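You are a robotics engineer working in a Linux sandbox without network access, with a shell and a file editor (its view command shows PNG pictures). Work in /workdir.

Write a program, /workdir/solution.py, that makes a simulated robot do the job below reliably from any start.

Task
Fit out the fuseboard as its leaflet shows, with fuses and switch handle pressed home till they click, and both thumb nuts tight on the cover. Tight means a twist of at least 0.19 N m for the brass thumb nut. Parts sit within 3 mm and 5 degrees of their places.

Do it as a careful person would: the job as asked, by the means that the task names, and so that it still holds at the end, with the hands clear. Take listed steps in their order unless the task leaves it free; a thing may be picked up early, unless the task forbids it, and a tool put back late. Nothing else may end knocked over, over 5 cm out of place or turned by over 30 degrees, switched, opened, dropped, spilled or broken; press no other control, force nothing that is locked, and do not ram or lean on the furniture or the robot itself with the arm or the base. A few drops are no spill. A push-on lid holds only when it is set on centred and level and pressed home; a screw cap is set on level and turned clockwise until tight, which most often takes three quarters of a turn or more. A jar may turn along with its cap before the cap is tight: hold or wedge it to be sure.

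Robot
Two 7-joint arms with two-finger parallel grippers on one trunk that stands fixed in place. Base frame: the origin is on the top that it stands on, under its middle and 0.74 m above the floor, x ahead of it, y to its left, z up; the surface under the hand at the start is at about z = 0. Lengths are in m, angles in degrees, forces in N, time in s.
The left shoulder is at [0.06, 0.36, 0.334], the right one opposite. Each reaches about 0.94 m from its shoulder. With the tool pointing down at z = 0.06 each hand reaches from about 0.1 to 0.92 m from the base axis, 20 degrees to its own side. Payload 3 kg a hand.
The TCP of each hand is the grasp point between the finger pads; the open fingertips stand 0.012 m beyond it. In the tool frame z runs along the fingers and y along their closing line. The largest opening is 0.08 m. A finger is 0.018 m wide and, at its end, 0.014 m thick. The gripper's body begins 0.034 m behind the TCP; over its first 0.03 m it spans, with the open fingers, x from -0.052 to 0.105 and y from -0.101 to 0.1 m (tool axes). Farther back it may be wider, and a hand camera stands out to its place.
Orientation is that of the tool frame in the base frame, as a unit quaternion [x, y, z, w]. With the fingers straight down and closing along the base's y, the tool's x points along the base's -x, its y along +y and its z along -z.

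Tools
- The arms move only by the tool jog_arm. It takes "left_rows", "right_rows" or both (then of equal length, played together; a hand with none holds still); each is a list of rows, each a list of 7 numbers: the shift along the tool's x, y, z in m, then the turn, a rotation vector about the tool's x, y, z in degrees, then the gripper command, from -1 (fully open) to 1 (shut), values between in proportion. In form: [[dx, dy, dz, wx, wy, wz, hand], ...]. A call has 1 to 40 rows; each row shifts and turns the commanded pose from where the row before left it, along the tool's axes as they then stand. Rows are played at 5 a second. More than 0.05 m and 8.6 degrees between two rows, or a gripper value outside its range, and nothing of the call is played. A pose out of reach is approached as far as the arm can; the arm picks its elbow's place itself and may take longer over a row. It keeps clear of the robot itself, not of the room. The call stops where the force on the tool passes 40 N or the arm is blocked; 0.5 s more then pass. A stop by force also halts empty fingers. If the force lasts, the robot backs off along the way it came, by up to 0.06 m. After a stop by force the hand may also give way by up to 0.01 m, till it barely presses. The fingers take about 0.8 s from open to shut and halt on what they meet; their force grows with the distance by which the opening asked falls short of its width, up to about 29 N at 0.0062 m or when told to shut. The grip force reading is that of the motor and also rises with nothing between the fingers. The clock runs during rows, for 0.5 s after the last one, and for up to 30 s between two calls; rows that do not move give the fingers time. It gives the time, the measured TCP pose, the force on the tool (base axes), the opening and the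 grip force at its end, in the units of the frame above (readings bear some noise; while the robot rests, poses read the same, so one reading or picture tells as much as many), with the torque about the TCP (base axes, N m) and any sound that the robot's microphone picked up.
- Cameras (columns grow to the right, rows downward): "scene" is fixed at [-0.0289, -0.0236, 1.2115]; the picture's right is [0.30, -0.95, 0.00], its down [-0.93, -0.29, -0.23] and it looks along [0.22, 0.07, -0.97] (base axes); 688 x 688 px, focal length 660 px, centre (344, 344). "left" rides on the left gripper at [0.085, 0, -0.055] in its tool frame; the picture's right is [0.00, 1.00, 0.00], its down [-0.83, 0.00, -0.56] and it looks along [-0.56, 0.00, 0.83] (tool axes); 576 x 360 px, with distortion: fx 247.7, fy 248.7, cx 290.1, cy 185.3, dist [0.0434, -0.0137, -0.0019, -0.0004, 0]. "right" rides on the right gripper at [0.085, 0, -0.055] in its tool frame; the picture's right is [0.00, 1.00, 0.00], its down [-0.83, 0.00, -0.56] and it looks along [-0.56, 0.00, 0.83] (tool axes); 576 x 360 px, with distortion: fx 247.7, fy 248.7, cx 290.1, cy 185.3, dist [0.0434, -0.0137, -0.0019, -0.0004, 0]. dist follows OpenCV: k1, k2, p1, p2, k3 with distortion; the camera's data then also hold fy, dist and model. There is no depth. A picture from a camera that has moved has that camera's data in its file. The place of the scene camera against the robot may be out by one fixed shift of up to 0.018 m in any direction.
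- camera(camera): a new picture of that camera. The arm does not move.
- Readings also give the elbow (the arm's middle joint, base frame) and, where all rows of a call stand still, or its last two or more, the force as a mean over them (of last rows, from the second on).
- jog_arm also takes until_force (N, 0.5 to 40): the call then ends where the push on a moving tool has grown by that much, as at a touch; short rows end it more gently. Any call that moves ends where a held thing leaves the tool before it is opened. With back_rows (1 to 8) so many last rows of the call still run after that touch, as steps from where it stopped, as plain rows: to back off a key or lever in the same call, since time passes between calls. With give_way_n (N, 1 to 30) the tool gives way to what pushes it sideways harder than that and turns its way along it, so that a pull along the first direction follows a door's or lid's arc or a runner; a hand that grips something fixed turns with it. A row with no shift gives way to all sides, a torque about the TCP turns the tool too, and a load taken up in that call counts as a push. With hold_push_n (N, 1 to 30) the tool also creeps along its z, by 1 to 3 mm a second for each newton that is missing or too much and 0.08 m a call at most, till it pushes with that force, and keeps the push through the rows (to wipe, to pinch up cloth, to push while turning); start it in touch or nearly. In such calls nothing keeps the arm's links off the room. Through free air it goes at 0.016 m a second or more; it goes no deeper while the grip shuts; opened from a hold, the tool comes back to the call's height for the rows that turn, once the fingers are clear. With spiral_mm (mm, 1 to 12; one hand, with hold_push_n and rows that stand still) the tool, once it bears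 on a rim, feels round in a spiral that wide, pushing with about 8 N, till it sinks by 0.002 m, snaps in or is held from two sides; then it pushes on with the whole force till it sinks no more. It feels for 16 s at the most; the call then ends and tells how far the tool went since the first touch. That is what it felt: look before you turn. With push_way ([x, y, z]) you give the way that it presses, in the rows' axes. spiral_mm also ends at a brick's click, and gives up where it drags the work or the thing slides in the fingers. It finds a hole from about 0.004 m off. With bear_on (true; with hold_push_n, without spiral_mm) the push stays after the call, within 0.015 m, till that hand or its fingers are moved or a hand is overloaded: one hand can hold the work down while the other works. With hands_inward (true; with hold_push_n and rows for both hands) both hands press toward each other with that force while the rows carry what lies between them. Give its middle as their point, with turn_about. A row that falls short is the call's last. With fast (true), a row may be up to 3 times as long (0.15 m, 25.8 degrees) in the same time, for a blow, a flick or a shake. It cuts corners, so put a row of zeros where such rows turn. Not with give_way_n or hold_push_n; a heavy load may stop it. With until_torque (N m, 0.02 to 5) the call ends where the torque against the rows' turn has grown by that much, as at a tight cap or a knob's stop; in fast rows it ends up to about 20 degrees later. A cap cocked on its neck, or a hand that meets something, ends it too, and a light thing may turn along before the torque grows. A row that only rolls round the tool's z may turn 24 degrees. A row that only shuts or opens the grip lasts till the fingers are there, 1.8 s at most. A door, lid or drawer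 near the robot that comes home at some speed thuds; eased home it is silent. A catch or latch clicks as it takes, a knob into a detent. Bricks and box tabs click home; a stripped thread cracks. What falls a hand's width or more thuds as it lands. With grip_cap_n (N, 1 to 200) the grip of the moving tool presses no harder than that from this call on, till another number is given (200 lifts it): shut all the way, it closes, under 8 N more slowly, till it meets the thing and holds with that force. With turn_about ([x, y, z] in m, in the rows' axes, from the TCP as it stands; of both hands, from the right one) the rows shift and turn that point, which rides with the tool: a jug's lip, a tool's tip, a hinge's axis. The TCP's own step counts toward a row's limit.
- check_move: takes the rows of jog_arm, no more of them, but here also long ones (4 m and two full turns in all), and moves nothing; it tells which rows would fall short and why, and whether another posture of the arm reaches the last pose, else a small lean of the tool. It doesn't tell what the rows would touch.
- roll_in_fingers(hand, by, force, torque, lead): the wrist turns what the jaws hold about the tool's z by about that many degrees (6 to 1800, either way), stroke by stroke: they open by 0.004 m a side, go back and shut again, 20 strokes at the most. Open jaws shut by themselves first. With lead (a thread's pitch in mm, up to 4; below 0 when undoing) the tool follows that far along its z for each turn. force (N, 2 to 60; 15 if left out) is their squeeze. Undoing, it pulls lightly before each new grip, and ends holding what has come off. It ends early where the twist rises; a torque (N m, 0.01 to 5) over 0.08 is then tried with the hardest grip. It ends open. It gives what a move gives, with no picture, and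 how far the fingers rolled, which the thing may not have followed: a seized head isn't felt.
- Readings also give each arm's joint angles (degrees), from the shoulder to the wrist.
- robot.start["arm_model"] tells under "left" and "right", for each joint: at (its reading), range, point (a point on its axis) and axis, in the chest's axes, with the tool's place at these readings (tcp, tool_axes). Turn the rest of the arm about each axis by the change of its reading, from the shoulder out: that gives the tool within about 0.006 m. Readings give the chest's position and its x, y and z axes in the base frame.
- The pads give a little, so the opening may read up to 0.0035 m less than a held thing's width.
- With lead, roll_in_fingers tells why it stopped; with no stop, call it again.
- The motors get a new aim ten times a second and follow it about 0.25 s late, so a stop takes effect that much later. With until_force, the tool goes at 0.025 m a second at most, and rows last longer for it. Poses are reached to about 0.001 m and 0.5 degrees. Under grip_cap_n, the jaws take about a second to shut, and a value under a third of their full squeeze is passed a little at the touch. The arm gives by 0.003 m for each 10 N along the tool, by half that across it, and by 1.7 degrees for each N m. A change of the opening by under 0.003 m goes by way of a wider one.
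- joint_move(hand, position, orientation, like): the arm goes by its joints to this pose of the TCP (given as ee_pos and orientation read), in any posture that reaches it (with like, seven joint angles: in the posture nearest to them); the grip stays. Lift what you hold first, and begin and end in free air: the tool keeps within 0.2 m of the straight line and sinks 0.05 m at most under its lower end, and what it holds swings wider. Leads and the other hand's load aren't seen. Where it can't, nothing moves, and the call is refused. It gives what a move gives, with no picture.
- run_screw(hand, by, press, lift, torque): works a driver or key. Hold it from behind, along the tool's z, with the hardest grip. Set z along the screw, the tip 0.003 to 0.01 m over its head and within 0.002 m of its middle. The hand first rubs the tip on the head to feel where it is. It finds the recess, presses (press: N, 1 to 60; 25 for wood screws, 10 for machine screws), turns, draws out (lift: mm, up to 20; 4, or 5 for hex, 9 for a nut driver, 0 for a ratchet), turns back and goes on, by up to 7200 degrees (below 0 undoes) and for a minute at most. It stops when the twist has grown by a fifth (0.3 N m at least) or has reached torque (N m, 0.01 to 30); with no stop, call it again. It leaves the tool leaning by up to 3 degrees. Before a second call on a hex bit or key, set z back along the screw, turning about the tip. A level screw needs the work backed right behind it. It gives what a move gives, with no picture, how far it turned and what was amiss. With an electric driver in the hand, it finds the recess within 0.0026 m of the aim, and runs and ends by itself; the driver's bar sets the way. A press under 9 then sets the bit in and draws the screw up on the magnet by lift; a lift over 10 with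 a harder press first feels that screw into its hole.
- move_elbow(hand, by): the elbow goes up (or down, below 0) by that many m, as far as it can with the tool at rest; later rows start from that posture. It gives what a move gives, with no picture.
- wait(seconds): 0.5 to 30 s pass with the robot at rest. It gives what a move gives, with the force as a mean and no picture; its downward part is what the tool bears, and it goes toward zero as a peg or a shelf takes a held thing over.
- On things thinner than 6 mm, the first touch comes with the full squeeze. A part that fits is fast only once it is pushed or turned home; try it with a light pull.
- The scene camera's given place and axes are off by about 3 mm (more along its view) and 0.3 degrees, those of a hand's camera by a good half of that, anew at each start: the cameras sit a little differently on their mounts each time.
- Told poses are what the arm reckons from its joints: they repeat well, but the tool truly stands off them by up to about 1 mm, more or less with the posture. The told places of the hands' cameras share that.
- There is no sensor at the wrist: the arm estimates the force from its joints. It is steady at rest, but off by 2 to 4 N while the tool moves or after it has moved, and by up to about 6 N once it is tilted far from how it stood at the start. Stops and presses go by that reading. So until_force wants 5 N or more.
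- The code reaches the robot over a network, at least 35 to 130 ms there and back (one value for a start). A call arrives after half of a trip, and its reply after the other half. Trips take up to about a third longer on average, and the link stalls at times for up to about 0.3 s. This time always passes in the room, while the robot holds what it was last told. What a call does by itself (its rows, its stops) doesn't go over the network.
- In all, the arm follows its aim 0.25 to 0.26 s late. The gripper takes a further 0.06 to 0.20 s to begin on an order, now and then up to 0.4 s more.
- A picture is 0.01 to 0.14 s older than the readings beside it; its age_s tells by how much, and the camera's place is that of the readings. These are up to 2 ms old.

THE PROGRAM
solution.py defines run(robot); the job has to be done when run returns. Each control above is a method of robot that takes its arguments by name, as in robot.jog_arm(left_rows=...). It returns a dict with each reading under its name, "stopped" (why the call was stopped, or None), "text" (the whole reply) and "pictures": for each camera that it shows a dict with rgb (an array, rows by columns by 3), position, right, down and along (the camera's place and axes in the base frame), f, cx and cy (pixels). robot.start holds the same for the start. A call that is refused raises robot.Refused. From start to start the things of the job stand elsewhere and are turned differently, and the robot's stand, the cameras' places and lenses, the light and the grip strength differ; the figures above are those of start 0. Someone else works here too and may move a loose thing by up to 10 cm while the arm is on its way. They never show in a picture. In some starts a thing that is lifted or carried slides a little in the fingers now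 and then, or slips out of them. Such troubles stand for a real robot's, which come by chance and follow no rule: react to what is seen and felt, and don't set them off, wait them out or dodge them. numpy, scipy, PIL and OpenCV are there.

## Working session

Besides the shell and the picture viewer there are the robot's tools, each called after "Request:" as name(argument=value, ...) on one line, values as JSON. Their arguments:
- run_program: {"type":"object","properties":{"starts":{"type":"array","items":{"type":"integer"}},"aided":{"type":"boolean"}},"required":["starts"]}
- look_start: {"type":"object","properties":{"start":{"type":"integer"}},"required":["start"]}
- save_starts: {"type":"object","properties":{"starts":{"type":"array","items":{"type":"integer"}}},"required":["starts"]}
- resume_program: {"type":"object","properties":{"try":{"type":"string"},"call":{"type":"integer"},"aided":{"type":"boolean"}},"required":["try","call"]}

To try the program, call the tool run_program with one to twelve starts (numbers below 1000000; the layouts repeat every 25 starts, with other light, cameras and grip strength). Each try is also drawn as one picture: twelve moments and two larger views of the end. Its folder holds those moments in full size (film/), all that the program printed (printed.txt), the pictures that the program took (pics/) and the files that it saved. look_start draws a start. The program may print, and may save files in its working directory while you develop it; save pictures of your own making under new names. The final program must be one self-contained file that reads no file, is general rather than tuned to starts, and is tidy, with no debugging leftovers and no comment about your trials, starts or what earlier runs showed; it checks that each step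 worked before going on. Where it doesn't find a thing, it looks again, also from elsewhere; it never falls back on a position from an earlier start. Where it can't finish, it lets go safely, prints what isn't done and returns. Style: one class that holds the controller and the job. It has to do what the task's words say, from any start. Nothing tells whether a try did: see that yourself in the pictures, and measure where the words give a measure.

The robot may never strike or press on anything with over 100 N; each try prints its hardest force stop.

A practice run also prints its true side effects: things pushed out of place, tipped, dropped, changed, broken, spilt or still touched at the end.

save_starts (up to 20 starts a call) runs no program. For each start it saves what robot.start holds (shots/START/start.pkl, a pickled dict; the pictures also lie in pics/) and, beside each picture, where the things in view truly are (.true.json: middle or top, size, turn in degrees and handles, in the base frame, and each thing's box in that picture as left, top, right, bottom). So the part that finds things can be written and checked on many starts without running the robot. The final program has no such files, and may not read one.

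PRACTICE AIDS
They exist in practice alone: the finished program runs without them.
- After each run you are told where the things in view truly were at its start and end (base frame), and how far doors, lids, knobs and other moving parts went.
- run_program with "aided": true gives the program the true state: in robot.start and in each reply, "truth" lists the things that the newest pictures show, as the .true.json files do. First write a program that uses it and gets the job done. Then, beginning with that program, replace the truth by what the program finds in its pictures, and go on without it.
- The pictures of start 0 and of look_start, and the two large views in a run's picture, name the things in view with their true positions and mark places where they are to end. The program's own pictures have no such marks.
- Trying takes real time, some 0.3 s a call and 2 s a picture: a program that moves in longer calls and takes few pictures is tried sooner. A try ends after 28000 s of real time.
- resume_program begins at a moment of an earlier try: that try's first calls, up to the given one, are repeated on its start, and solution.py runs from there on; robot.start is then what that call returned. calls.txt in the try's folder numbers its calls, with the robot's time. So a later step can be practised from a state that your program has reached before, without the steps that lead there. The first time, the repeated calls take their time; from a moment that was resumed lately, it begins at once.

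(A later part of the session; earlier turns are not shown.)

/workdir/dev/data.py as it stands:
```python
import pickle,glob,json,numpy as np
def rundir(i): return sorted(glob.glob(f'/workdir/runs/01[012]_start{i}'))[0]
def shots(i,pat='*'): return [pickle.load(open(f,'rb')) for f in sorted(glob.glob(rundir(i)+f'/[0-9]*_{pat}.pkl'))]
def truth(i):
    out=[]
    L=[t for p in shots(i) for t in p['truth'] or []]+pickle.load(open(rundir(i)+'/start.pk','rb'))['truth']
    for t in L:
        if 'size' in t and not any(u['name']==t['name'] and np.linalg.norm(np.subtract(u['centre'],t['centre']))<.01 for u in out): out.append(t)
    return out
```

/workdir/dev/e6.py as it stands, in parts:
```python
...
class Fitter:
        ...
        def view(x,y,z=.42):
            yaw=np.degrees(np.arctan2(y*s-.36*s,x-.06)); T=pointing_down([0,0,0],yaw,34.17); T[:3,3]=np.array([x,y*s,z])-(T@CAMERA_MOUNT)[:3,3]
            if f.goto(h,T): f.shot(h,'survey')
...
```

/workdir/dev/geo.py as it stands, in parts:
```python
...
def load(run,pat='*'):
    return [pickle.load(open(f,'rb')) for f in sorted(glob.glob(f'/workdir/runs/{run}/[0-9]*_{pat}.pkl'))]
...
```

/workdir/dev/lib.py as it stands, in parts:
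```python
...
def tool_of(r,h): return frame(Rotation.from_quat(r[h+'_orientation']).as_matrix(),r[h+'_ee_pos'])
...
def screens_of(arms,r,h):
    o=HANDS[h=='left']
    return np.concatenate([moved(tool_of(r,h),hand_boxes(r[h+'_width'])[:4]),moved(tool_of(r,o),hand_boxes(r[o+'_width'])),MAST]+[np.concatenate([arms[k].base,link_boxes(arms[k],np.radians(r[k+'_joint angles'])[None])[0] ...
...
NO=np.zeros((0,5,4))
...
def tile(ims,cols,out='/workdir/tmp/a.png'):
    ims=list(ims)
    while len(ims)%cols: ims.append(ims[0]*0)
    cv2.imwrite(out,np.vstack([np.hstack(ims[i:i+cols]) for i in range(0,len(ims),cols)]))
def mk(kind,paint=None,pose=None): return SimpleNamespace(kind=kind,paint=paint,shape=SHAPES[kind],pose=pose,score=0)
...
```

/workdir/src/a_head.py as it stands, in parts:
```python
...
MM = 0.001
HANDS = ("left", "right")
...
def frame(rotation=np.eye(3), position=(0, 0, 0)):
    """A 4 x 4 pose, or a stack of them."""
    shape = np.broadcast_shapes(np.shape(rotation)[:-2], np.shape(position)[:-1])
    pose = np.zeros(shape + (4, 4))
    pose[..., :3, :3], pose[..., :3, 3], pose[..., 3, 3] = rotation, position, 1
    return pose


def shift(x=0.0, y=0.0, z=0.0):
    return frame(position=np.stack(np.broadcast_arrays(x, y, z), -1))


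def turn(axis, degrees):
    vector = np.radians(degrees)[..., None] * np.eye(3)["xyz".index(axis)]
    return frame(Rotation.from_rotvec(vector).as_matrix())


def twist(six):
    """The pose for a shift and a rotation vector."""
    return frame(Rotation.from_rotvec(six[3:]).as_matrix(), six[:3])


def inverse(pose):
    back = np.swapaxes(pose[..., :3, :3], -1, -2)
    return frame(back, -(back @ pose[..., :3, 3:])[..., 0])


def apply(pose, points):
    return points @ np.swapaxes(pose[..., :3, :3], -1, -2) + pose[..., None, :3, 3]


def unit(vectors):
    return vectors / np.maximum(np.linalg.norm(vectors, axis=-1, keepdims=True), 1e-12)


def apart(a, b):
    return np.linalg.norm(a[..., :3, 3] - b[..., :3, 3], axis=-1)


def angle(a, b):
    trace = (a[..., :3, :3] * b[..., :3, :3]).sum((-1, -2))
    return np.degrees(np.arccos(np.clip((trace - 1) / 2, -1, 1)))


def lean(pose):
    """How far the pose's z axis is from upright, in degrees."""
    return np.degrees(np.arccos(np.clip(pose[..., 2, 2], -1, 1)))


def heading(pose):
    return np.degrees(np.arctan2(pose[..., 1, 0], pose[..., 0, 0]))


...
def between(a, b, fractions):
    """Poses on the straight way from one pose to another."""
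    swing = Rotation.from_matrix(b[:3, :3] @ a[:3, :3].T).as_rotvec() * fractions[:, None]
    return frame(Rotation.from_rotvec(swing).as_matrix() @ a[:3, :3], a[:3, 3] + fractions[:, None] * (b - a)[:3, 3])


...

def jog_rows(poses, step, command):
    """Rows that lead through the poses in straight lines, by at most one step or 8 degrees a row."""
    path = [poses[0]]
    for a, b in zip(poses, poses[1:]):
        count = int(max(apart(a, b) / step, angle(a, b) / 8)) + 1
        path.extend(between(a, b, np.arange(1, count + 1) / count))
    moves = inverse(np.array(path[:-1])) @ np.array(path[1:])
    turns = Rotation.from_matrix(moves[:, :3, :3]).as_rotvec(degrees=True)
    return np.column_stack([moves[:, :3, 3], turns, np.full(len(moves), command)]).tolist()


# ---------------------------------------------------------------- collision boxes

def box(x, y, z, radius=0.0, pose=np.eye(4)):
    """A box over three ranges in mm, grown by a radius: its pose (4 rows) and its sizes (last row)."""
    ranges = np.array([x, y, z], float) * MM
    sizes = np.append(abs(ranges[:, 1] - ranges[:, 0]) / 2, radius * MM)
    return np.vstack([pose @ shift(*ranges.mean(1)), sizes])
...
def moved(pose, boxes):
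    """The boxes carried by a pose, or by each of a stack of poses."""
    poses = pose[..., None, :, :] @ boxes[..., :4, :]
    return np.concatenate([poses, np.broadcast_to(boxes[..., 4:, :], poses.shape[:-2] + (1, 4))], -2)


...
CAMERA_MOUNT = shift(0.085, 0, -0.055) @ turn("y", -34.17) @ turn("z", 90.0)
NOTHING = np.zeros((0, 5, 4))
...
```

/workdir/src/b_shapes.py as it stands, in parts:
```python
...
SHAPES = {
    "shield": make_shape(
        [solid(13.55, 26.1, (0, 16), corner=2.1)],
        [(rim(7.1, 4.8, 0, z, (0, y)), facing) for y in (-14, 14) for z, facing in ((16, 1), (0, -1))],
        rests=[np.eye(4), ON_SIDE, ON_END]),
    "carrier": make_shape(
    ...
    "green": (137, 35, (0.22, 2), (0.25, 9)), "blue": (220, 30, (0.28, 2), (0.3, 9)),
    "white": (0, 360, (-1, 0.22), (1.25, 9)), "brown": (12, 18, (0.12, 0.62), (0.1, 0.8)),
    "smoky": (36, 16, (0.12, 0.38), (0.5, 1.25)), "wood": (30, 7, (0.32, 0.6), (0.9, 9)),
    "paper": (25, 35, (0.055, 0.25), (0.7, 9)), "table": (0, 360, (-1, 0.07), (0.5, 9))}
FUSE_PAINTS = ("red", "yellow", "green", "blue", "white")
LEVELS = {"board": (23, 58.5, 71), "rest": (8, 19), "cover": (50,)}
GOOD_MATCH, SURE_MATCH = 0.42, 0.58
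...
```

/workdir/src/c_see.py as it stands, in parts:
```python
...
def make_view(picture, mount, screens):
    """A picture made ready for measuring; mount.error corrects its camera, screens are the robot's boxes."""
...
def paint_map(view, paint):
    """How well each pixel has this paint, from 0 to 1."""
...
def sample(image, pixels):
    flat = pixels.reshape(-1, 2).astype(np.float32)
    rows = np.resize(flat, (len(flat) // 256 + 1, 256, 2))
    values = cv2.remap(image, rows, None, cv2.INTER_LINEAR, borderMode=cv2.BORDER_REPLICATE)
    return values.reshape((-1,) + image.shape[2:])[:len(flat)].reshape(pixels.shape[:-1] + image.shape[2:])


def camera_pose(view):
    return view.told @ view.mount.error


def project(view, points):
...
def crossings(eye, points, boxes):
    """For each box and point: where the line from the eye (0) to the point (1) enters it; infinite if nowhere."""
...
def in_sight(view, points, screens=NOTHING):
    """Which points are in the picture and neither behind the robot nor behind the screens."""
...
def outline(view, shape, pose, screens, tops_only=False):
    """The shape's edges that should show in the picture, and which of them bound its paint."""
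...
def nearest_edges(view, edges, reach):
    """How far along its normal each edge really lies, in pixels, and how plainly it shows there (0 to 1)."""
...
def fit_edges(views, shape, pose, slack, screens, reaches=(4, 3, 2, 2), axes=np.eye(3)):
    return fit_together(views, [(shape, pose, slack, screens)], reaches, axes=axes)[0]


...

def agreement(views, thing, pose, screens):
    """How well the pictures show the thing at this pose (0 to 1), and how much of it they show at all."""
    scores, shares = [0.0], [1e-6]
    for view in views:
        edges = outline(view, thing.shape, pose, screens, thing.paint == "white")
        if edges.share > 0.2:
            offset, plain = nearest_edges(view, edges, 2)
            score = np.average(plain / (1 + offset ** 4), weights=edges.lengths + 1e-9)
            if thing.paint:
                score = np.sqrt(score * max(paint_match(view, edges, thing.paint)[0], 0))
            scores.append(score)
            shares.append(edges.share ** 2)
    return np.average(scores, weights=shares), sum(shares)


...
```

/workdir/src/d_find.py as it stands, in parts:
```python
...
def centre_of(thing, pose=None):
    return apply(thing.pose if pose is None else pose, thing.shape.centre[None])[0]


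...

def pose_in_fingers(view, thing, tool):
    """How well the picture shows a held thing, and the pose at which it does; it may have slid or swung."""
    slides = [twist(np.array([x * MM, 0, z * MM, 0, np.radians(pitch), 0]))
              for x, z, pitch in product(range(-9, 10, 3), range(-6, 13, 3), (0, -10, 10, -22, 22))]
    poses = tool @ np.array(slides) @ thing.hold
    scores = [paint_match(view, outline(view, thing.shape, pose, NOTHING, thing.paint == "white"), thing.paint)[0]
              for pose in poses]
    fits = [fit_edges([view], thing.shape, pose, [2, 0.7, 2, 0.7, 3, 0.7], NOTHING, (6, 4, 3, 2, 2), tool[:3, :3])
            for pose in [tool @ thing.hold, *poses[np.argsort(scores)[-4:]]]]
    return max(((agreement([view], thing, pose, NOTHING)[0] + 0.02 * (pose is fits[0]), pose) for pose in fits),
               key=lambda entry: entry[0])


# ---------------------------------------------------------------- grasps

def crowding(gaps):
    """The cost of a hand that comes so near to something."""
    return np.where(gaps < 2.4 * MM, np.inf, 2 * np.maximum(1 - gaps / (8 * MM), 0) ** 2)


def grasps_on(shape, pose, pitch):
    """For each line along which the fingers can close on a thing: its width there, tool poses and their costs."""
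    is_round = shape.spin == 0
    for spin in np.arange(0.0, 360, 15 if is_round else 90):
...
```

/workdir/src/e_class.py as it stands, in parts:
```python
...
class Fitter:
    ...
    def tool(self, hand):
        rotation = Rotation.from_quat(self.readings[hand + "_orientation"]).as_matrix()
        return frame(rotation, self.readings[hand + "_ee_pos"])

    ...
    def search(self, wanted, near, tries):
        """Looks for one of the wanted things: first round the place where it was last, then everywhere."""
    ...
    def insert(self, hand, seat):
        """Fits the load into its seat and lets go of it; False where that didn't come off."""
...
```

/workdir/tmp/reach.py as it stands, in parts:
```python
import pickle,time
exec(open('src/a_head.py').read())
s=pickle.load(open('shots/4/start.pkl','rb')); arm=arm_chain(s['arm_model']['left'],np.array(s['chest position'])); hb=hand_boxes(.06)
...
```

```bash
cd /workdir; export OMP_NUM_THREADS=1 OPENBLAS_NUM_THREADS=1; cat >> dev/lib.py <<'E'
def pic(run,n,mounts=None):
    import os
    d=glob.glob('/workdir/runs/'+run)[0]; p=pickle.load(open(f'{d}/p{n:04d}.pkl','rb'))
    cks=[f for f in sorted(glob.glob(d+'/ck*.pkl'))]; ck=pickle.load(open(([f for f in cks if int(f[-8:-4])<=n] or cks[:1])[-1],'rb'))
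    for t in ck['things']: t.shape=SHAPES[t.kind]
    v=make_view(p,ck['mounts'][p['cam']],screens_of(ck['arms'],p['read'],p['cam'])); v.rgb=p['rgb']; v.hand=p['cam']; v.read=p['read']; v.truth=p['truth']; v.ck=SimpleNamespace(**ck); v.tool=tool_of(p['read'],p['cam'])
    return v
E
cat > tmp/u1.py <<'E'
import sys; sys.path.insert(0,'dev')
from lib import *
ims=[]
for n,paint in ((550,'blue'),(552,'blue'),(600,'white'),(810,'green')):
    import os
    while not os.path.exists(f'runs/014_start0/p{n:04d}.pkl'): n+=1
    v=pic('014_start0',n); print(n)
    im=v.rgb[::-1,::-1,::-1][60:300,150:430]; ims.append(cv2.resize(im,None,fx=2,fy=2,interpolation=cv2.INTER_CUBIC))
tile(ims,2)
E
python tmp/u1.py; grep -A8 "#809 \|#810 " runs/014_start0/log.txt | cut -c1-200 | head -12
```

```text
550
552
601
810
    #809 t966 jog_a r 4  (253.0 100.8 145.4 y-122.7 l175.8) F [1.7, -0.2, -0.8] Tz 0.1 w52.4
    > is_seated right <green carrier None 0.61> (-14.0 0.0 63.7 y-0.0 l0.0)
      #810 camera right
      > measure_board <ns>
      < measure_board (245.2 90.4 -0.3 y-122.4 l0.1)  score 0.71
    < is_seated False  <green carrier (251.3 99.6 65.3 y-122.6 l1.5) 0.54>TRUE err [-0.2  1.3  0.1] yaw 57.0 tilt 1 z [0.063, 0.102]
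    #811 t967 jog_a r 3  (253.1 101.7 185.5 y-122.3 l179.8) F [2.8, -1.2, 0.4] Tz 0.04 w52.4
  < insert False 1.3s 
  > plan_to_seat <green carrier (251.3 99.6 65.3 y-122.6 l1.5) 0.54> (251.3 99.6 65.3 y-122.6 l1.5) (-14.0 0.0 63.7 y0.0 l0.0)
  < plan_to_seat <plan right c0.5 pick(251.6 100.2 102.1 y-122.6 l179.9) hold(0.8 0.0 36.9 y-0.0 l178.5) open 51.7 to(252.8 102.3 63.7 y-122.3 l0.0)>  
  > fetch <green carrier (251.3 99.6 65.3 y-122.6 l1.5) 0.54> <plan right c0.5 pick(251.6 100.2 102.1 y-122.6 l179.9) hold(0.8 0.0 36.9 y-0.0 l178.5) open 51.7 to(252.8 102.3 63.7 y-122.3 l0.0)>
```

View /workdir/tmp/a.png

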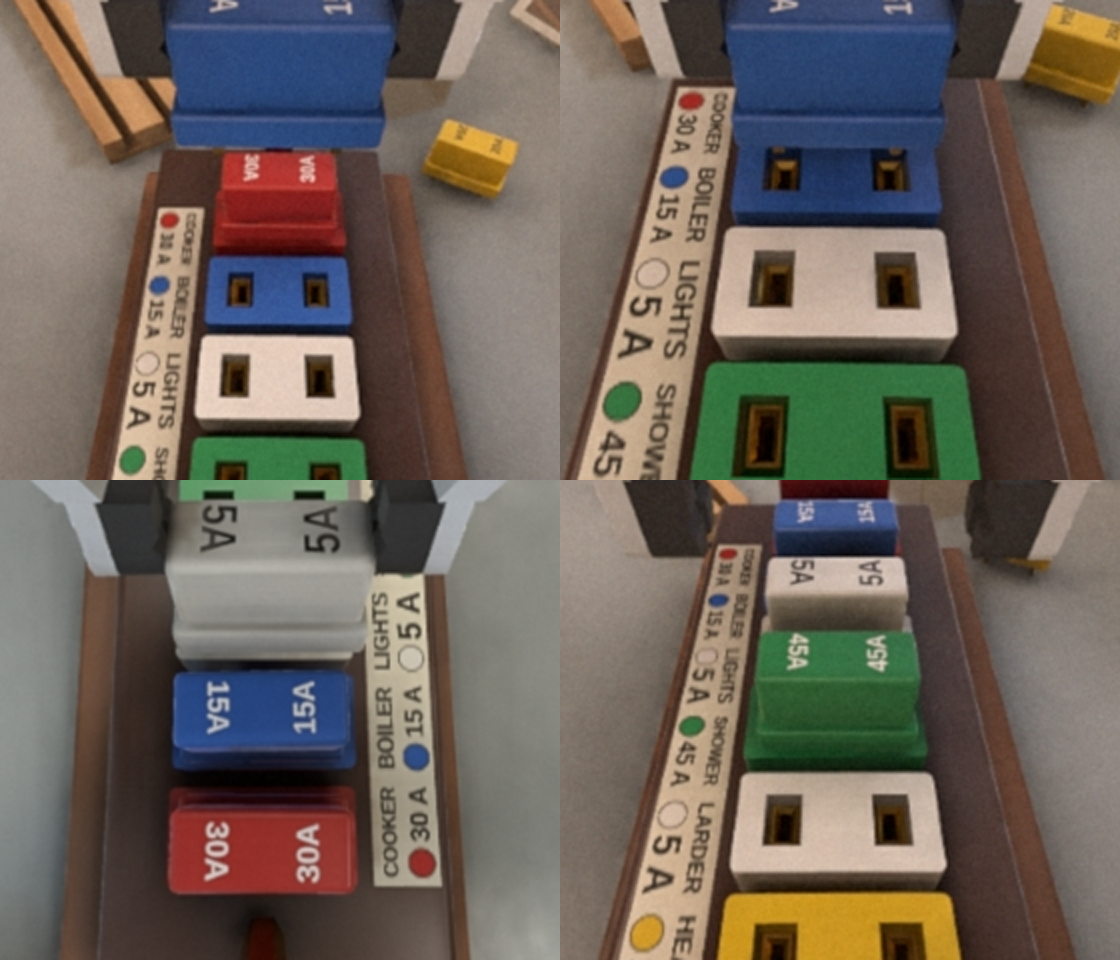

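```bash
cd /workdir; export OMP_NUM_THREADS=1 OPENBLAS_NUM_THREADS=1; cat >> dev/lib.py <<'E'
import re
def held_cases(run,most=2):
    "(picture number, kind, paint, planned hold, index of the measure since the pick)"
    out=[]; k=0; lines=open(glob.glob('/workdir/runs/'+run)[0]+'/log.txt').read().split('\n')
    for i,l in enumerate(lines):
        m=re.search(r'> fetch <(\w+) (\w+) .*hold\((\S+) (\S+) (\S+) y(\S+) l([\d.]+)\)',l)
        if m:
            paint,kind=m[1],m[2]; x,y,z,yw,ln=map(float,m.groups()[2:]); k=0
            c=[shift(x*MM,y*MM,z*MM)@turn('y',s*ln)@turn('z',a) for s in(1,-1) for a in(0,90,180,270)]
            c=[h for h in c if abs((heading(h)-yw+180)%360-180)<10]; hold=min(c,key=lambda h:np.linalg.norm(np.cross(unit(h[:3,3]),h[:3,2])))
        if '> measure_load' in l:
            if k<most: out.append((int(re.search(r'#(\d+)',lines[i+1])[1]),kind,paint,hold,k))
            k+=1
    return out
E
cat > tmp/u2.py <<'E'
import sys; sys.path.insert(0,'dev')
from lib import *
for n,kind,paint,hold,k in held_cases('014_start0'):
    v=pic('014_start0',n); t=mk(kind,paint); p0=v.tool@hold; s=f'{n} {v.hand[0]} {paint} {kind} {k} '
    for sl in ([2,.7,2,.05,.05,.05],[2,.7,.01,.05,.05,.05],[2,.7,2,.05,3,.05]):
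        p=fit_edges([v],t.shape,p0,sl,NO,(4,3,2,2),v.tool[:3,:3]); h=inverse(v.tool)@p
        d=(h-hold)[:3,3]*1e3; r=Rotation.from_matrix(h[:3,:3]@hold[:3,:3].T).as_rotvec(degrees=True)[1]
        s+=' | %4.1f %4.1f %4.1f p%4.1f s%.2f'%(*d,r,agreement([v],t,p,NO)[0])
    print(s)
E
python tmp/u2.py
```

```text
55 r red shield 0  |  1.8 -0.5  0.3 p 0.0 s0.75 |  2.2 -0.5  0.0 p 0.0 s0.74 |  1.9 -0.5  0.3 p 0.1 s0.75
57 r red shield 1  |  1.5 -0.4  0.4 p 0.0 s0.68 |  2.0 -0.4  0.0 p 0.0 s0.67 |  1.5 -0.4  0.4 p 0.2 s0.68
89 l blue shield 0  |  1.3 -1.0  1.0 p-0.0 s0.83 |  2.5 -1.1  0.0 p-0.0 s0.74 |  1.2 -1.0  1.0 p-0.3 s0.83
91 l blue shield 1  | -0.4 -0.8 -0.5 p 0.0 s0.25 |  1.7 -0.8  0.0 p-0.0 s0.43 |  2.4 -0.8  0.9 p 0.2 s0.84
117 r white shield 0  |  0.6  0.4 -0.5 p 0.0 s0.39 |  0.0  0.3 -0.0 p-0.0 s0.39 |  0.7  0.4 -0.5 p 0.2 s0.40
119 r white shield 1  |  0.3  0.6 -0.6 p-0.0 s0.42 | -0.5  0.5 -0.0 p-0.0 s0.40 |  0.3  0.6 -0.6 p-0.0 s0.42
142 r green shield 0  |  1.9  0.8 -0.5 p-0.0 s0.25 |  1.4  0.6 -0.0 p-0.0 s0.23 |  1.9  0.8 -0.5 p-0.1 s0.24
144 r green shield 1  | -0.8  0.4 -1.1 p 0.0 s0.75 | -2.4  0.2 -0.0 p-0.0 s0.67 | -0.7  0.4 -1.1 p 0.3 s0.75
172 l white shield 0  |  1.4 -0.9  0.6 p 0.0 s0.06 |  2.0 -0.8  0.0 p-0.0 s0.07 |  1.4 -0.9  0.6 p 0.1 s0.06
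174 l white shield 1  |  1.7 -0.8  0.2 p-0.0 s0.40 |  1.9 -0.8  0.0 p 0.0 s0.40 |  1.7 -0.8  0.2 p-0.0 s0.40
217 r yellow shield 0  | -0.6  0.6 -0.1 p-0.0 s0.77 | -0.7  0.5 -0.0 p-0.0 s0.77 | -0.6  0.6 -0.0 p-0.1 s0.77
219 r yellow shield 1  | -0.5  0.9 -0.0 p-0.0 s0.77 | -0.5  0.9  0.0 p-0.0 s0.77 | -0.5  0.9 -0.0 p-0.1 s0.77
246 r red carrier 0  |  0.6 -0.5 -0.2 p 0.0 s0.77 |  0.4 -0.5  0.0 p-0.0 s0.76 |  0.4 -0.5 -0.2 p-0.5 s0.77
248 r red carrier 1  |  0.8 -0.1 -1.0 p-0.0 s0.73 | -0.2 -0.0 -0.0 p-0.0 s0.72 |  0.9 -0.2 -1.7 p-1.0 s0.75
268 r red carrier 0  |  0.4  0.6 -0.3 p 0.0 s0.68 | -0.0  0.5 -0.0 p 0.0 s0.70 |  0.3  0.3  0.8 p 2.1 s0.69
270 r red carrier 1  |  1.2  0.7 -0.7 p-0.0 s0.52 |  0.4  0.5 -0.0 p-0.0 s0.51 |  0.8  0.7 -0.7 p-0.7 s0.53
426 r red carrier 0  | -0.8  0.5  0.4 p-0.0 s0.61 | -0.5  0.7 -0.0 p 0.0 s0.62 | -1.3  0.6  0.3 p-1.8 s0.71
428 r red carrier 1  |  0.2  0.7 -0.1 p-0.0 s0.54 |  0.1  0.7 -0.0 p-0.0 s0.54 | -0.6  0.8 -0.1 p-1.5 s0.58
550 r blue carrier 0  | -0.3  0.7  0.1 p-0.0 s0.73 | -0.2  0.7  0.0 p-0.0 s0.73 | -0.7  0.8 -0.1 p-1.3 s0.75
552 r blue carrier 1  | -0.1  0.5 -0.4 p-0.0 s0.61 | -0.9  0.3 -0.0 p-0.0 s0.60 | -1.2  0.5 -0.5 p-2.0 s0.66
599 l white carrier 0  | -2.3 -0.5  0.9 p-0.0 s0.07 | -1.5 -0.5  0.0 p 0.0 s0.07 | -3.0 -0.4  0.2 p-3.7 s0.06
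601 l white carrier 1  |  1.7 -1.0 -1.5 p 0.0 s0.12 | -0.9 -0.3 -0.0 p-0.0 s0.12 |  2.2 -0.9 -1.0 p 2.1 s0.12
748 l white carrier 0  |  0.9 -0.4  0.5 p 0.0 s0.11 |  1.6 -0.8  0.0 p-0.0 s0.10 |  1.5 -0.0  2.3 p 4.7 s0.00
750 l white carrier 1  |  2.2 -1.0 -0.3 p-0.0 s0.28 |  1.7 -1.0  0.0 p 0.0 s0.27 |  1.7 -0.6  0.6 p 1.3 s0.24
778 r green carrier 0  |  0.4  1.0  0.3 p-0.0 s0.69 |  1.0  1.1 -0.0 p-0.0 s0.69 |  0.2  0.8  0.8 p 2.3 s0.67
780 r green carrier 1  |  0.0  1.0 -0.3 p 0.0 s0.57 | -0.5  1.0 -0.0 p 0.0 s0.59 |  0.5  1.0 -0.3 p 1.1 s0.59
```

```bash
cd /workdir; export OMP_NUM_THREADS=1 OPENBLAS_NUM_THREADS=1; cat > tmp/u3.py <<'E'
import sys; sys.path.insert(0,'dev')
from lib import *
ims=[]
for n,kind,paint,hold,k in held_cases('014_start0'):
    if n not in (550,599,778,55): continue
    v=pic('014_start0',n); t=mk(kind,paint); p0=v.tool@hold
    p=fit_edges([v],t.shape,p0,[2,.7,2,.05,.05,.05],NO,(4,3,2,2),v.tool[:3,:3])
    sc=4; im=cv2.resize(v.rgb[:,:,::-1].copy(),None,fx=sc,fy=sc,interpolation=cv2.INTER_CUBIC)
    e=outline(v,t.shape,p,NO); off,pl=nearest_edges(v,e,2)
    for u,nn,o,q in zip(e.pixels,e.normals,off,pl):
        a=tuple(np.round((u+.5)*sc-.5).astype(int)); cv2.circle(im,a,1,(255,0,255),-1)
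        if q>.4: cv2.line(im,a,tuple(np.round((u+nn*o+.5)*sc-.5).astype(int)),(0,255,255),1)
    c=e.pixels.mean(0).astype(int); ims.append(im[(c[1]-55)*sc:(c[1]+55)*sc,(c[0]-72)*sc:(c[0]+72)*sc][::-1,::-1]); print(n,c,ims[-1].shape)
tile(ims,2)
E
python tmp/u3.py
```

```text
55 [289 273] (440, 576, 3)
550 [280 256] (440, 576, 3)
599 [298 254] (440, 576, 3)
778 [278 256] (440, 576, 3)
```

View /workdir/tmp/a.png

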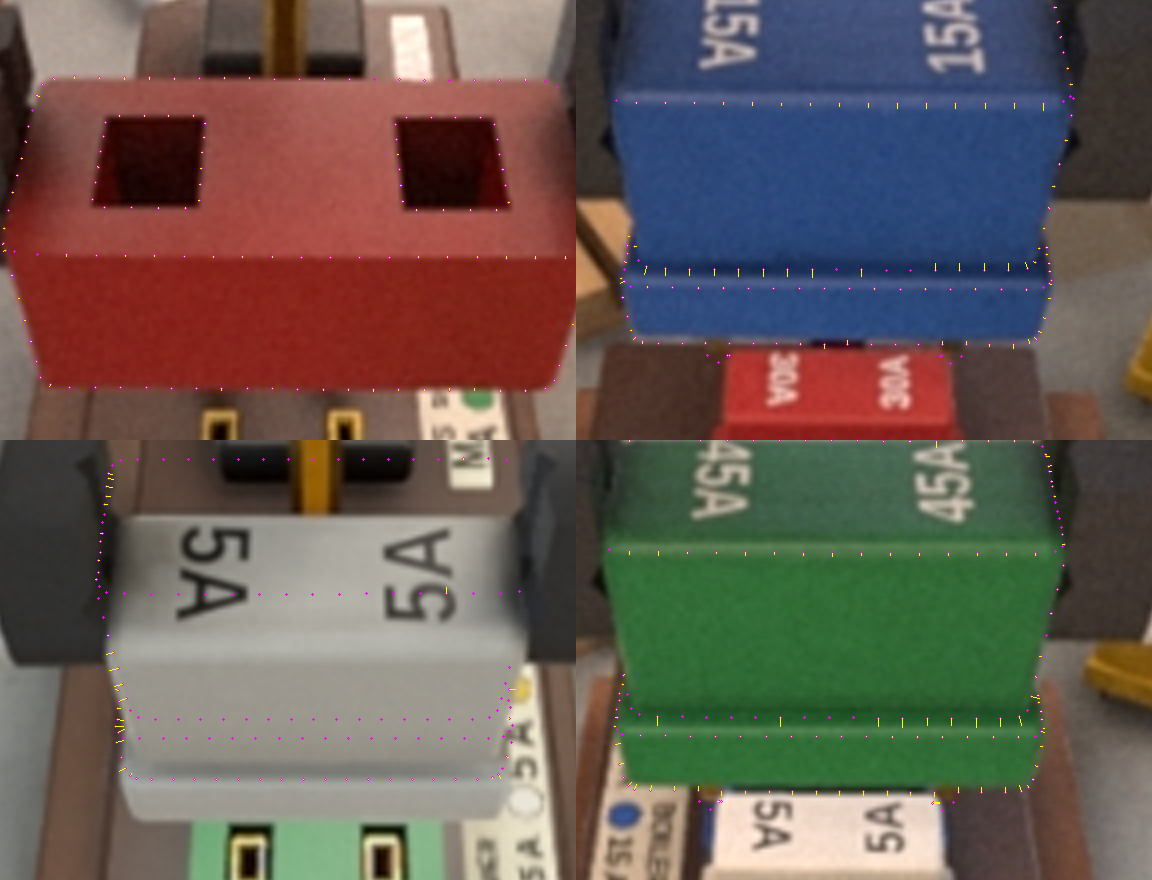

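```bash
cd /workdir; export OMP_NUM_THREADS=1 OPENBLAS_NUM_THREADS=1; python - <<'E'
s=open('src/a_head.py').read()
i=s.index('def jog_rows'); j=s.index('# ---------------------------------------------------------------- collision')
s=s[:i]+'''def jog_rows(poses, step, command):
    """Rows that lead through the poses in straight lines, and the pose at which they end.

    The robot takes rows to 0.1 mm, so each row makes up for what the rounding of the others has left over.
    """
    rows, reached = [], poses[0]
    for a, b in zip(poses, poses[1:]):
        count = int(max(apart(a, b) / step, angle(a, b) / 8)) + 1
        for pose in between(a, b, np.arange(1, count + 1) / count):
            move = inverse(reached) @ pose
            offset, swing = move[:3, 3].round(4), Rotation.from_matrix(move[:3, :3]).as_rotvec(degrees=True).round(1)
            rows.append([*offset.tolist(), *swing.tolist(), command])
            reached = reached @ twist(np.append(offset, np.radians(swing)))
    return rows, reached


'''+s[j:]
open('src/a_head.py','w').write(s)

s=open('src/d_find.py').read()
i=s.index('def pose_in_fingers'); j=s.index('# ---------------------------------------------------------------- grasps')
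s=s[:i]+'''def pose_in_fingers(view, thing, tool):
    """How well the picture shows a held thing, and the pose at which it does; it may have slid or swung."""
    edges = outline(view, thing.shape, tool @ thing.hold, NOTHING)
    x, z = np.mgrid[-12:12.5, -8:16.5].reshape(2, -1) * MM
    paint, found = paint_map(view, "pale" if thing.paint == "white" else thing.paint), []
    for swing in (0, -5, 5, -11, 11, -18, 18, -26, 26):
        slides = tool @ shift(x, 0, z) @ turn("y", swing)
        pixels = project(view, apply(slides @ inverse(tool), edges.points))
        inner, outer = (sample(view.image, pixels + side * edges.normals) for side in (-1.5, 1.5))
        contrast = ((inner - outer) ** 2).sum(-1) * ((pixels > 0) & (pixels < view.extent)).all(-1)
        painted = sample(paint, pixels - 3 * edges.normals)[:, edges.bounds].mean(1)
        scores = np.average(contrast / (contrast + 0.15 ** 2), 1, edges.lengths * (1 + edges.bounds)) * (0.3 + painted)
        best = (scores - 3 * np.hypot(x, z)).argmax()
        for start in [slides[best]] + [tool] * (swing == 0):
            if not found or scores[best] > 0.8 * found[0][2]:
                pose = fit_edges([view], thing.shape, start @ thing.hold, [1, 0.7, 1, 0.05, 3 if swing else 0.02, 0.05],
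                                 NOTHING, (3, 2, 2), tool[:3, :3])
                score = edge_match(view, outline(view, thing.shape, pose, NOTHING))
                found.append((score - 0.05 * (swing != 0) - 0.02 * (start is not tool), pose, scores[best]))
    return max(found, key=lambda entry: entry[0])[:2]


'''+s[j:]
open('src/d_find.py','w').write(s)

s=open('src/c_see.py').read()
s=s.replace('''def agreement(views''','''def edge_match(view, edges):
    """How much of the outline lies on edges in the picture."""
    offset, plain = nearest_edges(view, edges, 2)
    return np.average(plain / (1 + offset ** 4), weights=edges.lengths + 1e-9)


def agreement(views''')
s=s.replace('''            offset, plain = nearest_edges(view, edges, 2)
            score = np.average(plain / (1 + offset ** 4), weights=edges.lengths + 1e-9)
''','''            score = edge_match(view, edges)
''')
open('src/c_see.py','w').write(s)
s=open('src/b_shapes.py').read()
s=s.replace('''"white": (0, 360, (-1, 0.22), (1.25, 9)), "brown"''','''"white": (0, 360, (-1, 0.22), (1.25, 9)), "pale": (0, 360, (-1, 0.22), (0.65, 9)),
    "brown"''').replace('FUSE_PAINTS = ("red", "yellow", "green", "blue", "white")\n','')
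open('src/b_shapes.py','w').write(s)
E
cat > tmp/u2.py <<'E'
import sys; sys.path.insert(0,'dev')
from lib import *
for n,kind,paint,hold,k in held_cases(sys.argv[1]):
    v=pic(sys.argv[1],n); t=mk(kind,paint); t.hold=hold; t0=time.time()
    sc,p=pose_in_fingers(v,t,v.tool); h=inverse(v.tool)@p
    d=(h-hold)[:3,3]*1e3; r=Rotation.from_matrix(h[:3,:3]@hold[:3,:3].T).as_rotvec(degrees=True)[1]
    print(f'{n} {v.hand[0]} {paint} {kind} {k} ',' | %4.1f %4.1f %4.1f p%4.1f s%.2f  %.1fs'%(*d,r,sc,time.time()-t0))
E
python tmp/u2.py 014_start0;python tmp/u2.py 014_start3; python - <<'E'
import sys; sys.path.insert(0,'/workdir/dev')
from lib import *
print({t['name'].split()[-1]:(t['size'],t['foot_top_z']) for t in truth(0)})
E
```

```text
55 r red shield 0   |  1.8 -0.5  0.3 p 0.0 s0.86  0.1s
57 r red shield 1   |  1.5 -0.4  0.4 p 0.0 s0.79  0.1s
89 l blue shield 0   |  1.2 -1.0  1.1 p-0.0 s0.76  0.1s
91 l blue shield 1   |  2.4 -0.8  0.8 p 0.0 s0.81  0.1s
117 r white shield 0   |  0.6  0.4 -0.5 p 0.0 s0.83  0.1s
119 r white shield 1   |  0.3  0.6 -0.6 p-0.0 s0.77  0.1s
142 r green shield 0   | -1.7  0.8 -1.1 p 0.0 s0.65  0.1s
144 r green shield 1   | -0.9  0.4 -1.1 p 0.0 s0.76  0.1s
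172 l white shield 0   |  1.4 -0.9  0.6 p 0.0 s0.71  0.1s
174 l white shield 1   |  1.7 -0.8  0.2 p-0.0 s0.89  0.1s
217 r yellow shield 0   | -0.6  0.6 -0.1 p-0.0 s0.75  0.1s
219 r yellow shield 1   | -0.4  0.9 -0.0 p-0.0 s0.77  0.1s
246 r red carrier 0   |  0.5 -0.5 -0.1 p-0.0 s0.59  0.1s
248 r red carrier 1   |  0.6 -0.1 -0.8 p 0.0 s0.54  0.1s
268 r red carrier 0   |  0.4  0.6 -0.3 p 0.0 s0.59  0.1s
270 r red carrier 1   |  1.1  0.7 -0.6 p-0.0 s0.52  0.1s
426 r red carrier 0   | -1.2  0.6  0.1 p-2.1 s0.56  0.1s
428 r red carrier 1   | -0.8  0.7 -0.0 p-1.7 s0.49  0.1s
550 r blue carrier 0   | -1.1  0.5  0.7 p 1.8 s0.57  0.1s
552 r blue carrier 1   | -0.8  0.4 -0.8 p 0.0 s0.54  0.1s
599 l white carrier 0   |  1.2 -0.5  6.8 p 5.7 s0.54  0.1s
601 l white carrier 1   |  0.4 -0.5  7.1 p 4.7 s0.48  0.1s
748 l white carrier 0   |  0.8 -0.4  0.5 p 0.0 s0.41  0.1s
750 l white carrier 1   | -5.8  0.3  0.4 p-7.5 s0.46  0.1s
778 r green carrier 0   | -0.8  0.5  1.4 p 2.1 s0.51  0.1s
780 r green carrier 1   |  0.2  1.0 -0.3 p 0.0 s0.48  0.1s
54 r brown cover 0   |  1.0  0.2 -0.6 p 0.0 s0.51  0.1s
56 r brown cover 1   |  0.4  0.3 -1.4 p 0.0 s0.55  0.1s
80 r brass nut 0   | -0.3  0.9 -0.3 p 0.0 s0.64  0.1s
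82 r brass nut 1   | -0.2  0.9  0.1 p 0.0 s0.66  0.1s
{'fuseboard': ([0.36, 0.15, 0.119], [0.0, 0.119]), 'shield': ([0.027, 0.052, 0.016], [0.0, 0.016]), 'cover': ([0.244, 0.061, 0.065], [0.0, 0.065]), 'carrier': ([0.023, 0.044, 0.039], [0.0, 0.039]), 'handle': ([0.028, 0.016, 0.023], [0.0, 0.023]), 'nut': ([0.024, 0.024, 0.014], [0.0, 0.014])}
```

```bash
cd /workdir; export OMP_NUM_THREADS=1 OPENBLAS_NUM_THREADS=1; python - <<'E'
s=open('src/d_find.py').read()
i=s.index('def pose_in_fingers'); j=s.index('# ---------------------------------------------------------------- grasps')
s=s[:i]+'''def shading(view, pixels):
    """How the brightness changes within pairs of pixels, as a unit vector to compare with others."""
    ends = np.log(sample(view.image, pixels).sum(-1) + 0.2)
    return unit(np.tanh(4 * (ends[..., 0] - ends[..., 1])))


def surface_of(view, shape, pose):
    """Pairs of neighbouring points on the faces that a thing shows, and the shading that it has there."""
    eye, pixels = camera_pose(view)[:3, 3], project(view, apply(pose, shape.corners))
    low, high = np.maximum(pixels.min(0), 0), np.minimum(pixels.max(0), view.extent)
    grid = np.mgrid[low[0]:high[0]:2, low[1]:high[1]:2].transpose(1, 2, 0)
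    rays = np.column_stack([cv2.undistortPoints(grid.reshape(-1, 1, 2), view.lens, view.bend)[:, 0],
                            np.ones(grid.size // 2)]) @ camera_pose(view)[:3, :3].T
    depths = np.minimum(crossings(eye, eye + rays, moved(pose, shape.boxes[shape.coloured])).min(0), 1)
    points = eye + rays * depths[:, None]
    shown = ((depths < 1) & in_sight(view, points)).reshape(grid.shape[:2])
    index = np.where(cv2.erode(shown.astype(np.uint8), np.ones((5, 5))), np.arange(shown.size).reshape(shown.shape), -1)
    pairs = np.hstack([[index[1:].ravel(), index[:-1].ravel()], [index[:, 1:].ravel(), index[:, :-1].ravel()]]).T
    points = points[pairs[pairs.min(1) >= 0]]
    return SimpleNamespace(points=apply(inverse(pose), points), shading=shading(view, project(view, points)))


def slide_in_fingers(view, thing, tool):
    """How a held thing has slid and swung since its surface was noted, and how well that explains the picture."""
    x, z, swing = np.array(list(product(range(-12, 13), range(-8, 17), (0, -3, 3, -6, 6, -10, 10, -16, 16, -24, 24)))).T
    slides = shift(x * MM, 0, z * MM) @ turn("y", swing)
    edges = outline(view, thing.shape, tool @ thing.hold, NOTHING)
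    pixels = project(view, apply(tool @ slides @ inverse(tool), edges.points))
    inner, outer = (sample(view.image, pixels + side * edges.normals) for side in (-1.5, 1.5))
    contrast = ((inner - outer) ** 2).sum(-1) * ((pixels > 0) & (pixels < view.extent)).all(-1)
    scores = np.average(contrast / (contrast + 0.15 ** 2), 1, edges.lengths * (1 + edges.bounds))
    scores += 0.04 * (swing == 0) + 0.04 * (abs(x) + abs(z) + abs(swing) == 0) - 0.003 * np.hypot(x, z)
    likely = np.argsort(-scores - (swing == 0) * (np.hypot(x, z) < 1.5))[:250]
    points = apply(tool @ slides[likely] @ thing.hold, thing.surface.points.reshape(-1, 3))
    alike = shading(view, project(view, points).reshape(len(likely), -1, 2, 2)) @ thing.surface.shading
    best = (scores[likely] + alike).argmax()
    return slides[likely[best]], alike[best]


'''+s[j:]
open('src/d_find.py','w').write(s)
s=open('src/b_shapes.py').read()
s=s.replace(''' "pale": (0, 360, (-1, 0.22), (0.65, 9)),
    "brown"''',' "brown"')
open('src/b_shapes.py','w').write(s)
E
cat > tmp/u2.py <<'E'
import sys; sys.path.insert(0,'dev')
from lib import *
for n,kind,paint,hold,k in held_cases(sys.argv[1],9):
    v=pic(sys.argv[1],n)
    if k==0:
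        t=mk(kind,paint)
        if n==599: hold=shift(.001,0,.007)@hold
        p=fit_edges([v],t.shape,v.tool@hold,[1,.7,1,.05,.02,.05],NO,(4,3,2,2),v.tool[:3,:3]); t.hold=inverse(v.tool)@p; t.surface=surface_of(v,t.shape,p); print(f'\n{n} {v.hand[0]} {paint} {kind} {len(t.surface.points)}',end=''); continue
    t0=time.time(); h,sc=slide_in_fingers(v,t,v.tool)
    r=Rotation.from_matrix(h[:3,:3]).as_rotvec(degrees=True)[1]
    c=centre_of(t,v.tool@t.hold); tr=min([u for u in v.truth if 'size' in u],key=lambda u:np.linalg.norm(c-u['centre']))
    print(' | %.0f %.0f p%.0f s%.2f (%.0f/%.0f)'%(*h[[0,2],3]*1e3,r,sc,lean(v.tool@h@t.hold),tr['tilt']),end='')
print(time.time()-t0)
E
python tmp/u2.py 014_start0;python tmp/u2.py 014_start3
```

```text
55 r red shield 4322 | 0 0 p0 s0.69 (0/0)
89 l blue shield 3999 | 1 0 p0 s0.46 (0/0)
117 r white shield 4363 | 0 0 p0 s0.86 (0/0)
142 r green shield 4571 | -2 -1 p0 s0.29 (0/1)
172 l white shield 4071 | 0 0 p0 s0.92 (0/0)
217 r yellow shield 4534 | 0 0 p0 s0.54 (0/0)
246 r red carrier 2163 | 2 -4 p-6 s0.55 (6/0)
268 r red carrier 4205 | -1 0 p0 s0.90 (2/2) | -2 0 p3 s0.75 (1/1) | -1 0 p3 s0.82 (2/2) | 0 -1 p0 s0.76 (7/5) | 0 -1 p3 s0.83 (4/5) | 0 -1 p3 s0.83 (4/4) | 0 -1 p3 s0.68 (24/23) | 0 -1 p3 s0.84 (1/1)
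426 r red carrier 4125 | 0 0 p0 s0.90 (2/2) | -1 0 p0 s0.86 (2/2) | 1 -1 p0 s0.84 (2/2) | 1 -1 p-3 s0.80 (1/1) | 0 0 p0 s0.86 (3/2) | -1 4 p0 s0.82 (1/1) | 0 3 p0 s0.85 (2/2) | -1 5 p0 s0.79 (2/3)
550 r blue carrier 4174 | 1 -1 p0 s0.90 (1/1) | 1 -1 p0 s0.76 (2/3) | 0 -1 p0 s0.91 (1/2)
599 l white carrier 3382 | 0 0 p0 s0.68 (15/15) | 0 0 p0 s0.64 (29/32) | 1 0 p0 s0.55 (33/36) | 0 0 p0 s0.58 (33/37) | 2 -2 p0 s0.47 (33/39) | 2 -2 p0 s0.58 (31/38) | 1 -4 p24 s0.32 (62/67) | -1 -3 p24 s0.19 (42/56)
748 l white carrier 3585 | 0 0 p0 s0.83 (0/0)
778 r green carrier 4200 | 0 0 p0 s0.86 (0/0) | 1 -1 p0 s0.84 (3/4) | 2 -2 p3 s0.71 (0/0)0.2343459129333496

54 r brown cover 1256 | 0 0 p0 s0.70 (1/0)
80 r brass nut 1391 | -1 1 p0 s0.76 (0/0)0.1303422451019287
```

```bash
cd /workdir; export OMP_NUM_THREADS=1 OPENBLAS_NUM_THREADS=1; python - <<'E'
import sys; sys.path.insert(0,'/workdir/dev')
from lib import *
for i in (0,3,7):
  st=pickle.load(open(f'shots/{i}/start.pkl','rb'))
  for h in HANDS:
    p=st['pictures'][h]; told=frame(Rotation.from_matrix(np.column_stack([p['right'],p['down'],p['along']])).as_matrix(),p['position']); m=inverse(tool_of(st,h))@told
    print(i,h,m[:3,3]*1e3,Rotation.from_matrix((inverse(CAMERA_MOUNT)@m)[:3,:3]).as_rotvec(degrees=True),p['position'],p['along'])
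for n,*_ in held_cases('014_start0')[:12]:
    v=pic('014_start0',n); m=inverse(v.tool)@v.told; print(n,v.hand,m[:3,3]*1e3,Rotation.from_matrix((inverse(CAMERA_MOUNT)@m)[:3,:3]).as_rotvec(degrees=True))
E
```

```text
0 left [ 85.6   1.  -56.1] [0.003 0.035 0.039] [0.437 0.326 0.389] [ 0.562  0.001 -0.827]
0 right [ 85.4   1.  -54.8] [0.019 0.041 0.051] [ 0.443 -0.083  0.382] [ 0.561  0.001 -0.828]
3 left [ 85.3  -0.2 -55.9] [-0.024  0.035  0.061] [0.511 0.127 0.387] [ 0.562  0.001 -0.827]
3 right [ 85.39   -0.6   -54.871] [-0.014  0.064  0.056] [ 0.402 -0.354  0.369] [ 0.564  0.001 -0.826]
7 left [ 84.7  -0.9 -56. ] [-0.071 -0.032  0.041] [0.471 0.065 0.416] [ 0.563 -0.001 -0.827]
7 right [ 84.9  -1.  -54.7] [-0.084  0.011  0.038] [ 0.363 -0.351  0.357] [ 0.563  0.    -0.827]
55 right [ 85.983  -0.256 -54.75 ] [-0.064 -0.164 -0.079]
57 right [ 85.633  -0.333 -54.716] [-0.026 -0.053  0.012]
89 left [ 85.789  -0.703 -55.772] [ 0.024 -0.077 -0.073]
91 left [ 86.565  -0.356 -55.544] [-0.054 -0.108  0.061]
117 right [ 84.42    0.175 -54.718] [-0.135  0.092  0.016]
119 right [ 84.164   0.414 -54.718] [-0.174  0.082  0.011]
142 right [ 84.031   0.605 -55.118] [-0.051  0.092  0.067]
144 right [ 84.647   0.4   -55.051] [-0.046 -0.003  0.008]
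172 left [ 85.34   -0.416 -55.987] [ 0.008 -0.156 -0.058]
174 left [ 85.668  -0.412 -56.486] [ 0.041 -0.118 -0.068]
217 right [ 84.369   0.308 -54.824] [-0.171  0.109  0.042]
219 right [ 84.31    0.734 -54.952] [-0.019  0.075 -0.058]
```

```bash
cd /workdir; export OMP_NUM_THREADS=1 OPENBLAS_NUM_THREADS=1; python - <<'E'
import sys; sys.path.insert(0,'/workdir/dev')
from lib import *
np.set_printoptions(precision=2)
def rows(files):
    out={h:[] for h in HANDS}
    for f in files:
        p=pickle.load(open(f,'rb')); h=p['cam']
        if h=='scene': continue
        told=frame(Rotation.from_matrix(np.column_stack([p['right'],p['down'],p['along']])).as_matrix(),p['position']); out[h].append((tool_of(p['read'],h),told))
    return out
for name,files in [('014_0',sorted(glob.glob('runs/014_start0/p*.pkl'))),('015_3',sorted(glob.glob('runs/015_start3/p*.pkl')))]+[(i,sorted(glob.glob(rundir(i)+'/[0-9]*.pkl'))) for i in (0,3,7)]:
  for h,L in rows(files).items():
    T=np.array([a for a,b in L]); C=np.array([b for a,b in L]); y=(C[:,:3,3]-T[:,:3,3]).ravel()*1e3
    A=T[:,:3,:3].reshape(-1,3); B=np.tile(np.eye(3),(len(T),1))
    m=np.linalg.lstsq(A,y,rcond=None)[0]; md=np.linalg.lstsq(np.hstack([A,B]),y,rcond=None)[0]
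    print(name,h,len(L),'mount only',m,'rms',(y-A@m).reshape(-1,3).std(0),'| with base shift',md,'rms',(y-np.hstack([A,B])@md).reshape(-1,3).std(0))
p=pickle.load(open('runs/014_start0/p0055.pkl','rb')); print({k:v for k,v in p.items() if k not in('rgb','read','truth')})
E
```

```text
014_0 left 71 mount only [ 85.71   0.   -55.81] rms [0.32 0.26 0.22] | with base shift [ 85.12  -0.   -55.07  -0.29   0.81   0.97] rms [0.2  0.18 0.18]
014_0 right 125 mount only [ 84.64   0.38 -54.81] rms [0.36 0.33 0.25] | with base shift [ 85.06   0.03 -54.89  -0.06   0.92  -0.07] rms [0.19 0.19 0.21]
015_3 left 39 mount only [ 85.47  -0.27 -55.6 ] rms [0.33 0.28 0.16] | with base shift [ 85.16   0.05 -54.97  -0.12  -0.6    0.73] rms [0.18 0.21 0.15]
015_3 right 40 mount only [ 85.33  -0.22 -54.83] rms [0.23 0.32 0.2 ] | with base shift [ 85.09  -0.06 -55.07  -0.43  -0.56  -0.19] rms [0.15 0.22 0.17]
0 left 8 mount only [ 85.24   0.33 -55.99] rms [0.42 0.34 0.12] | with base shift [ 84.88  -0.03 -54.93  -0.4    0.75   1.22] rms [0.25 0.13 0.11]
0 right 8 mount only [ 84.99   0.21 -54.78] rms [0.41 0.28 0.15] | with base shift [ 85.18  -0.2  -54.95   0.08   0.85  -0.25] rms [0.24 0.23 0.13]
3 left 8 mount only [ 85.31  -0.23 -55.69] rms [0.3  0.36 0.21] | with base shift [ 85.07   0.01 -54.96  -0.18  -0.56   0.84] rms [0.28 0.19 0.21]
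3 right 8 mount only [ 85.07  -0.3  -54.74] rms [0.32 0.29 0.16] | with base shift [ 85.1   -0.03 -55.19  -0.4   -0.53  -0.39] rms [0.27 0.2  0.15]
7 left 8 mount only [ 85.23  -0.09 -55.95] rms [0.26 0.43 0.22] | with base shift [ 84.91   0.18 -54.66   0.5   -0.56   1.3 ] rms [0.21 0.18 0.2 ]
7 right 8 mount only [ 85.11  -0.18 -54.83] rms [0.24 0.27 0.15] | with base shift [ 84.97   0.08 -54.78   0.21  -0.89   0.07] rms [0.15 0.16 0.16]
{'position': array([0.34, 0.26, 0.24]), 'right': array([ 0.85, -0.52, -0.  ]), 'down': array([-0.43, -0.71,  0.56]), 'along': array([-0.29, -0.48, -0.83]), 'f': 247.7, 'cx': 290.1, 'cy': 185.3, 'fy': 248.7, 'dist': array([ 0.04, -0.01, -0.  , -0.  ,  0.  ]), 'model': 'radial', 'age_s': 0.105, 'cam': 'right'}
```

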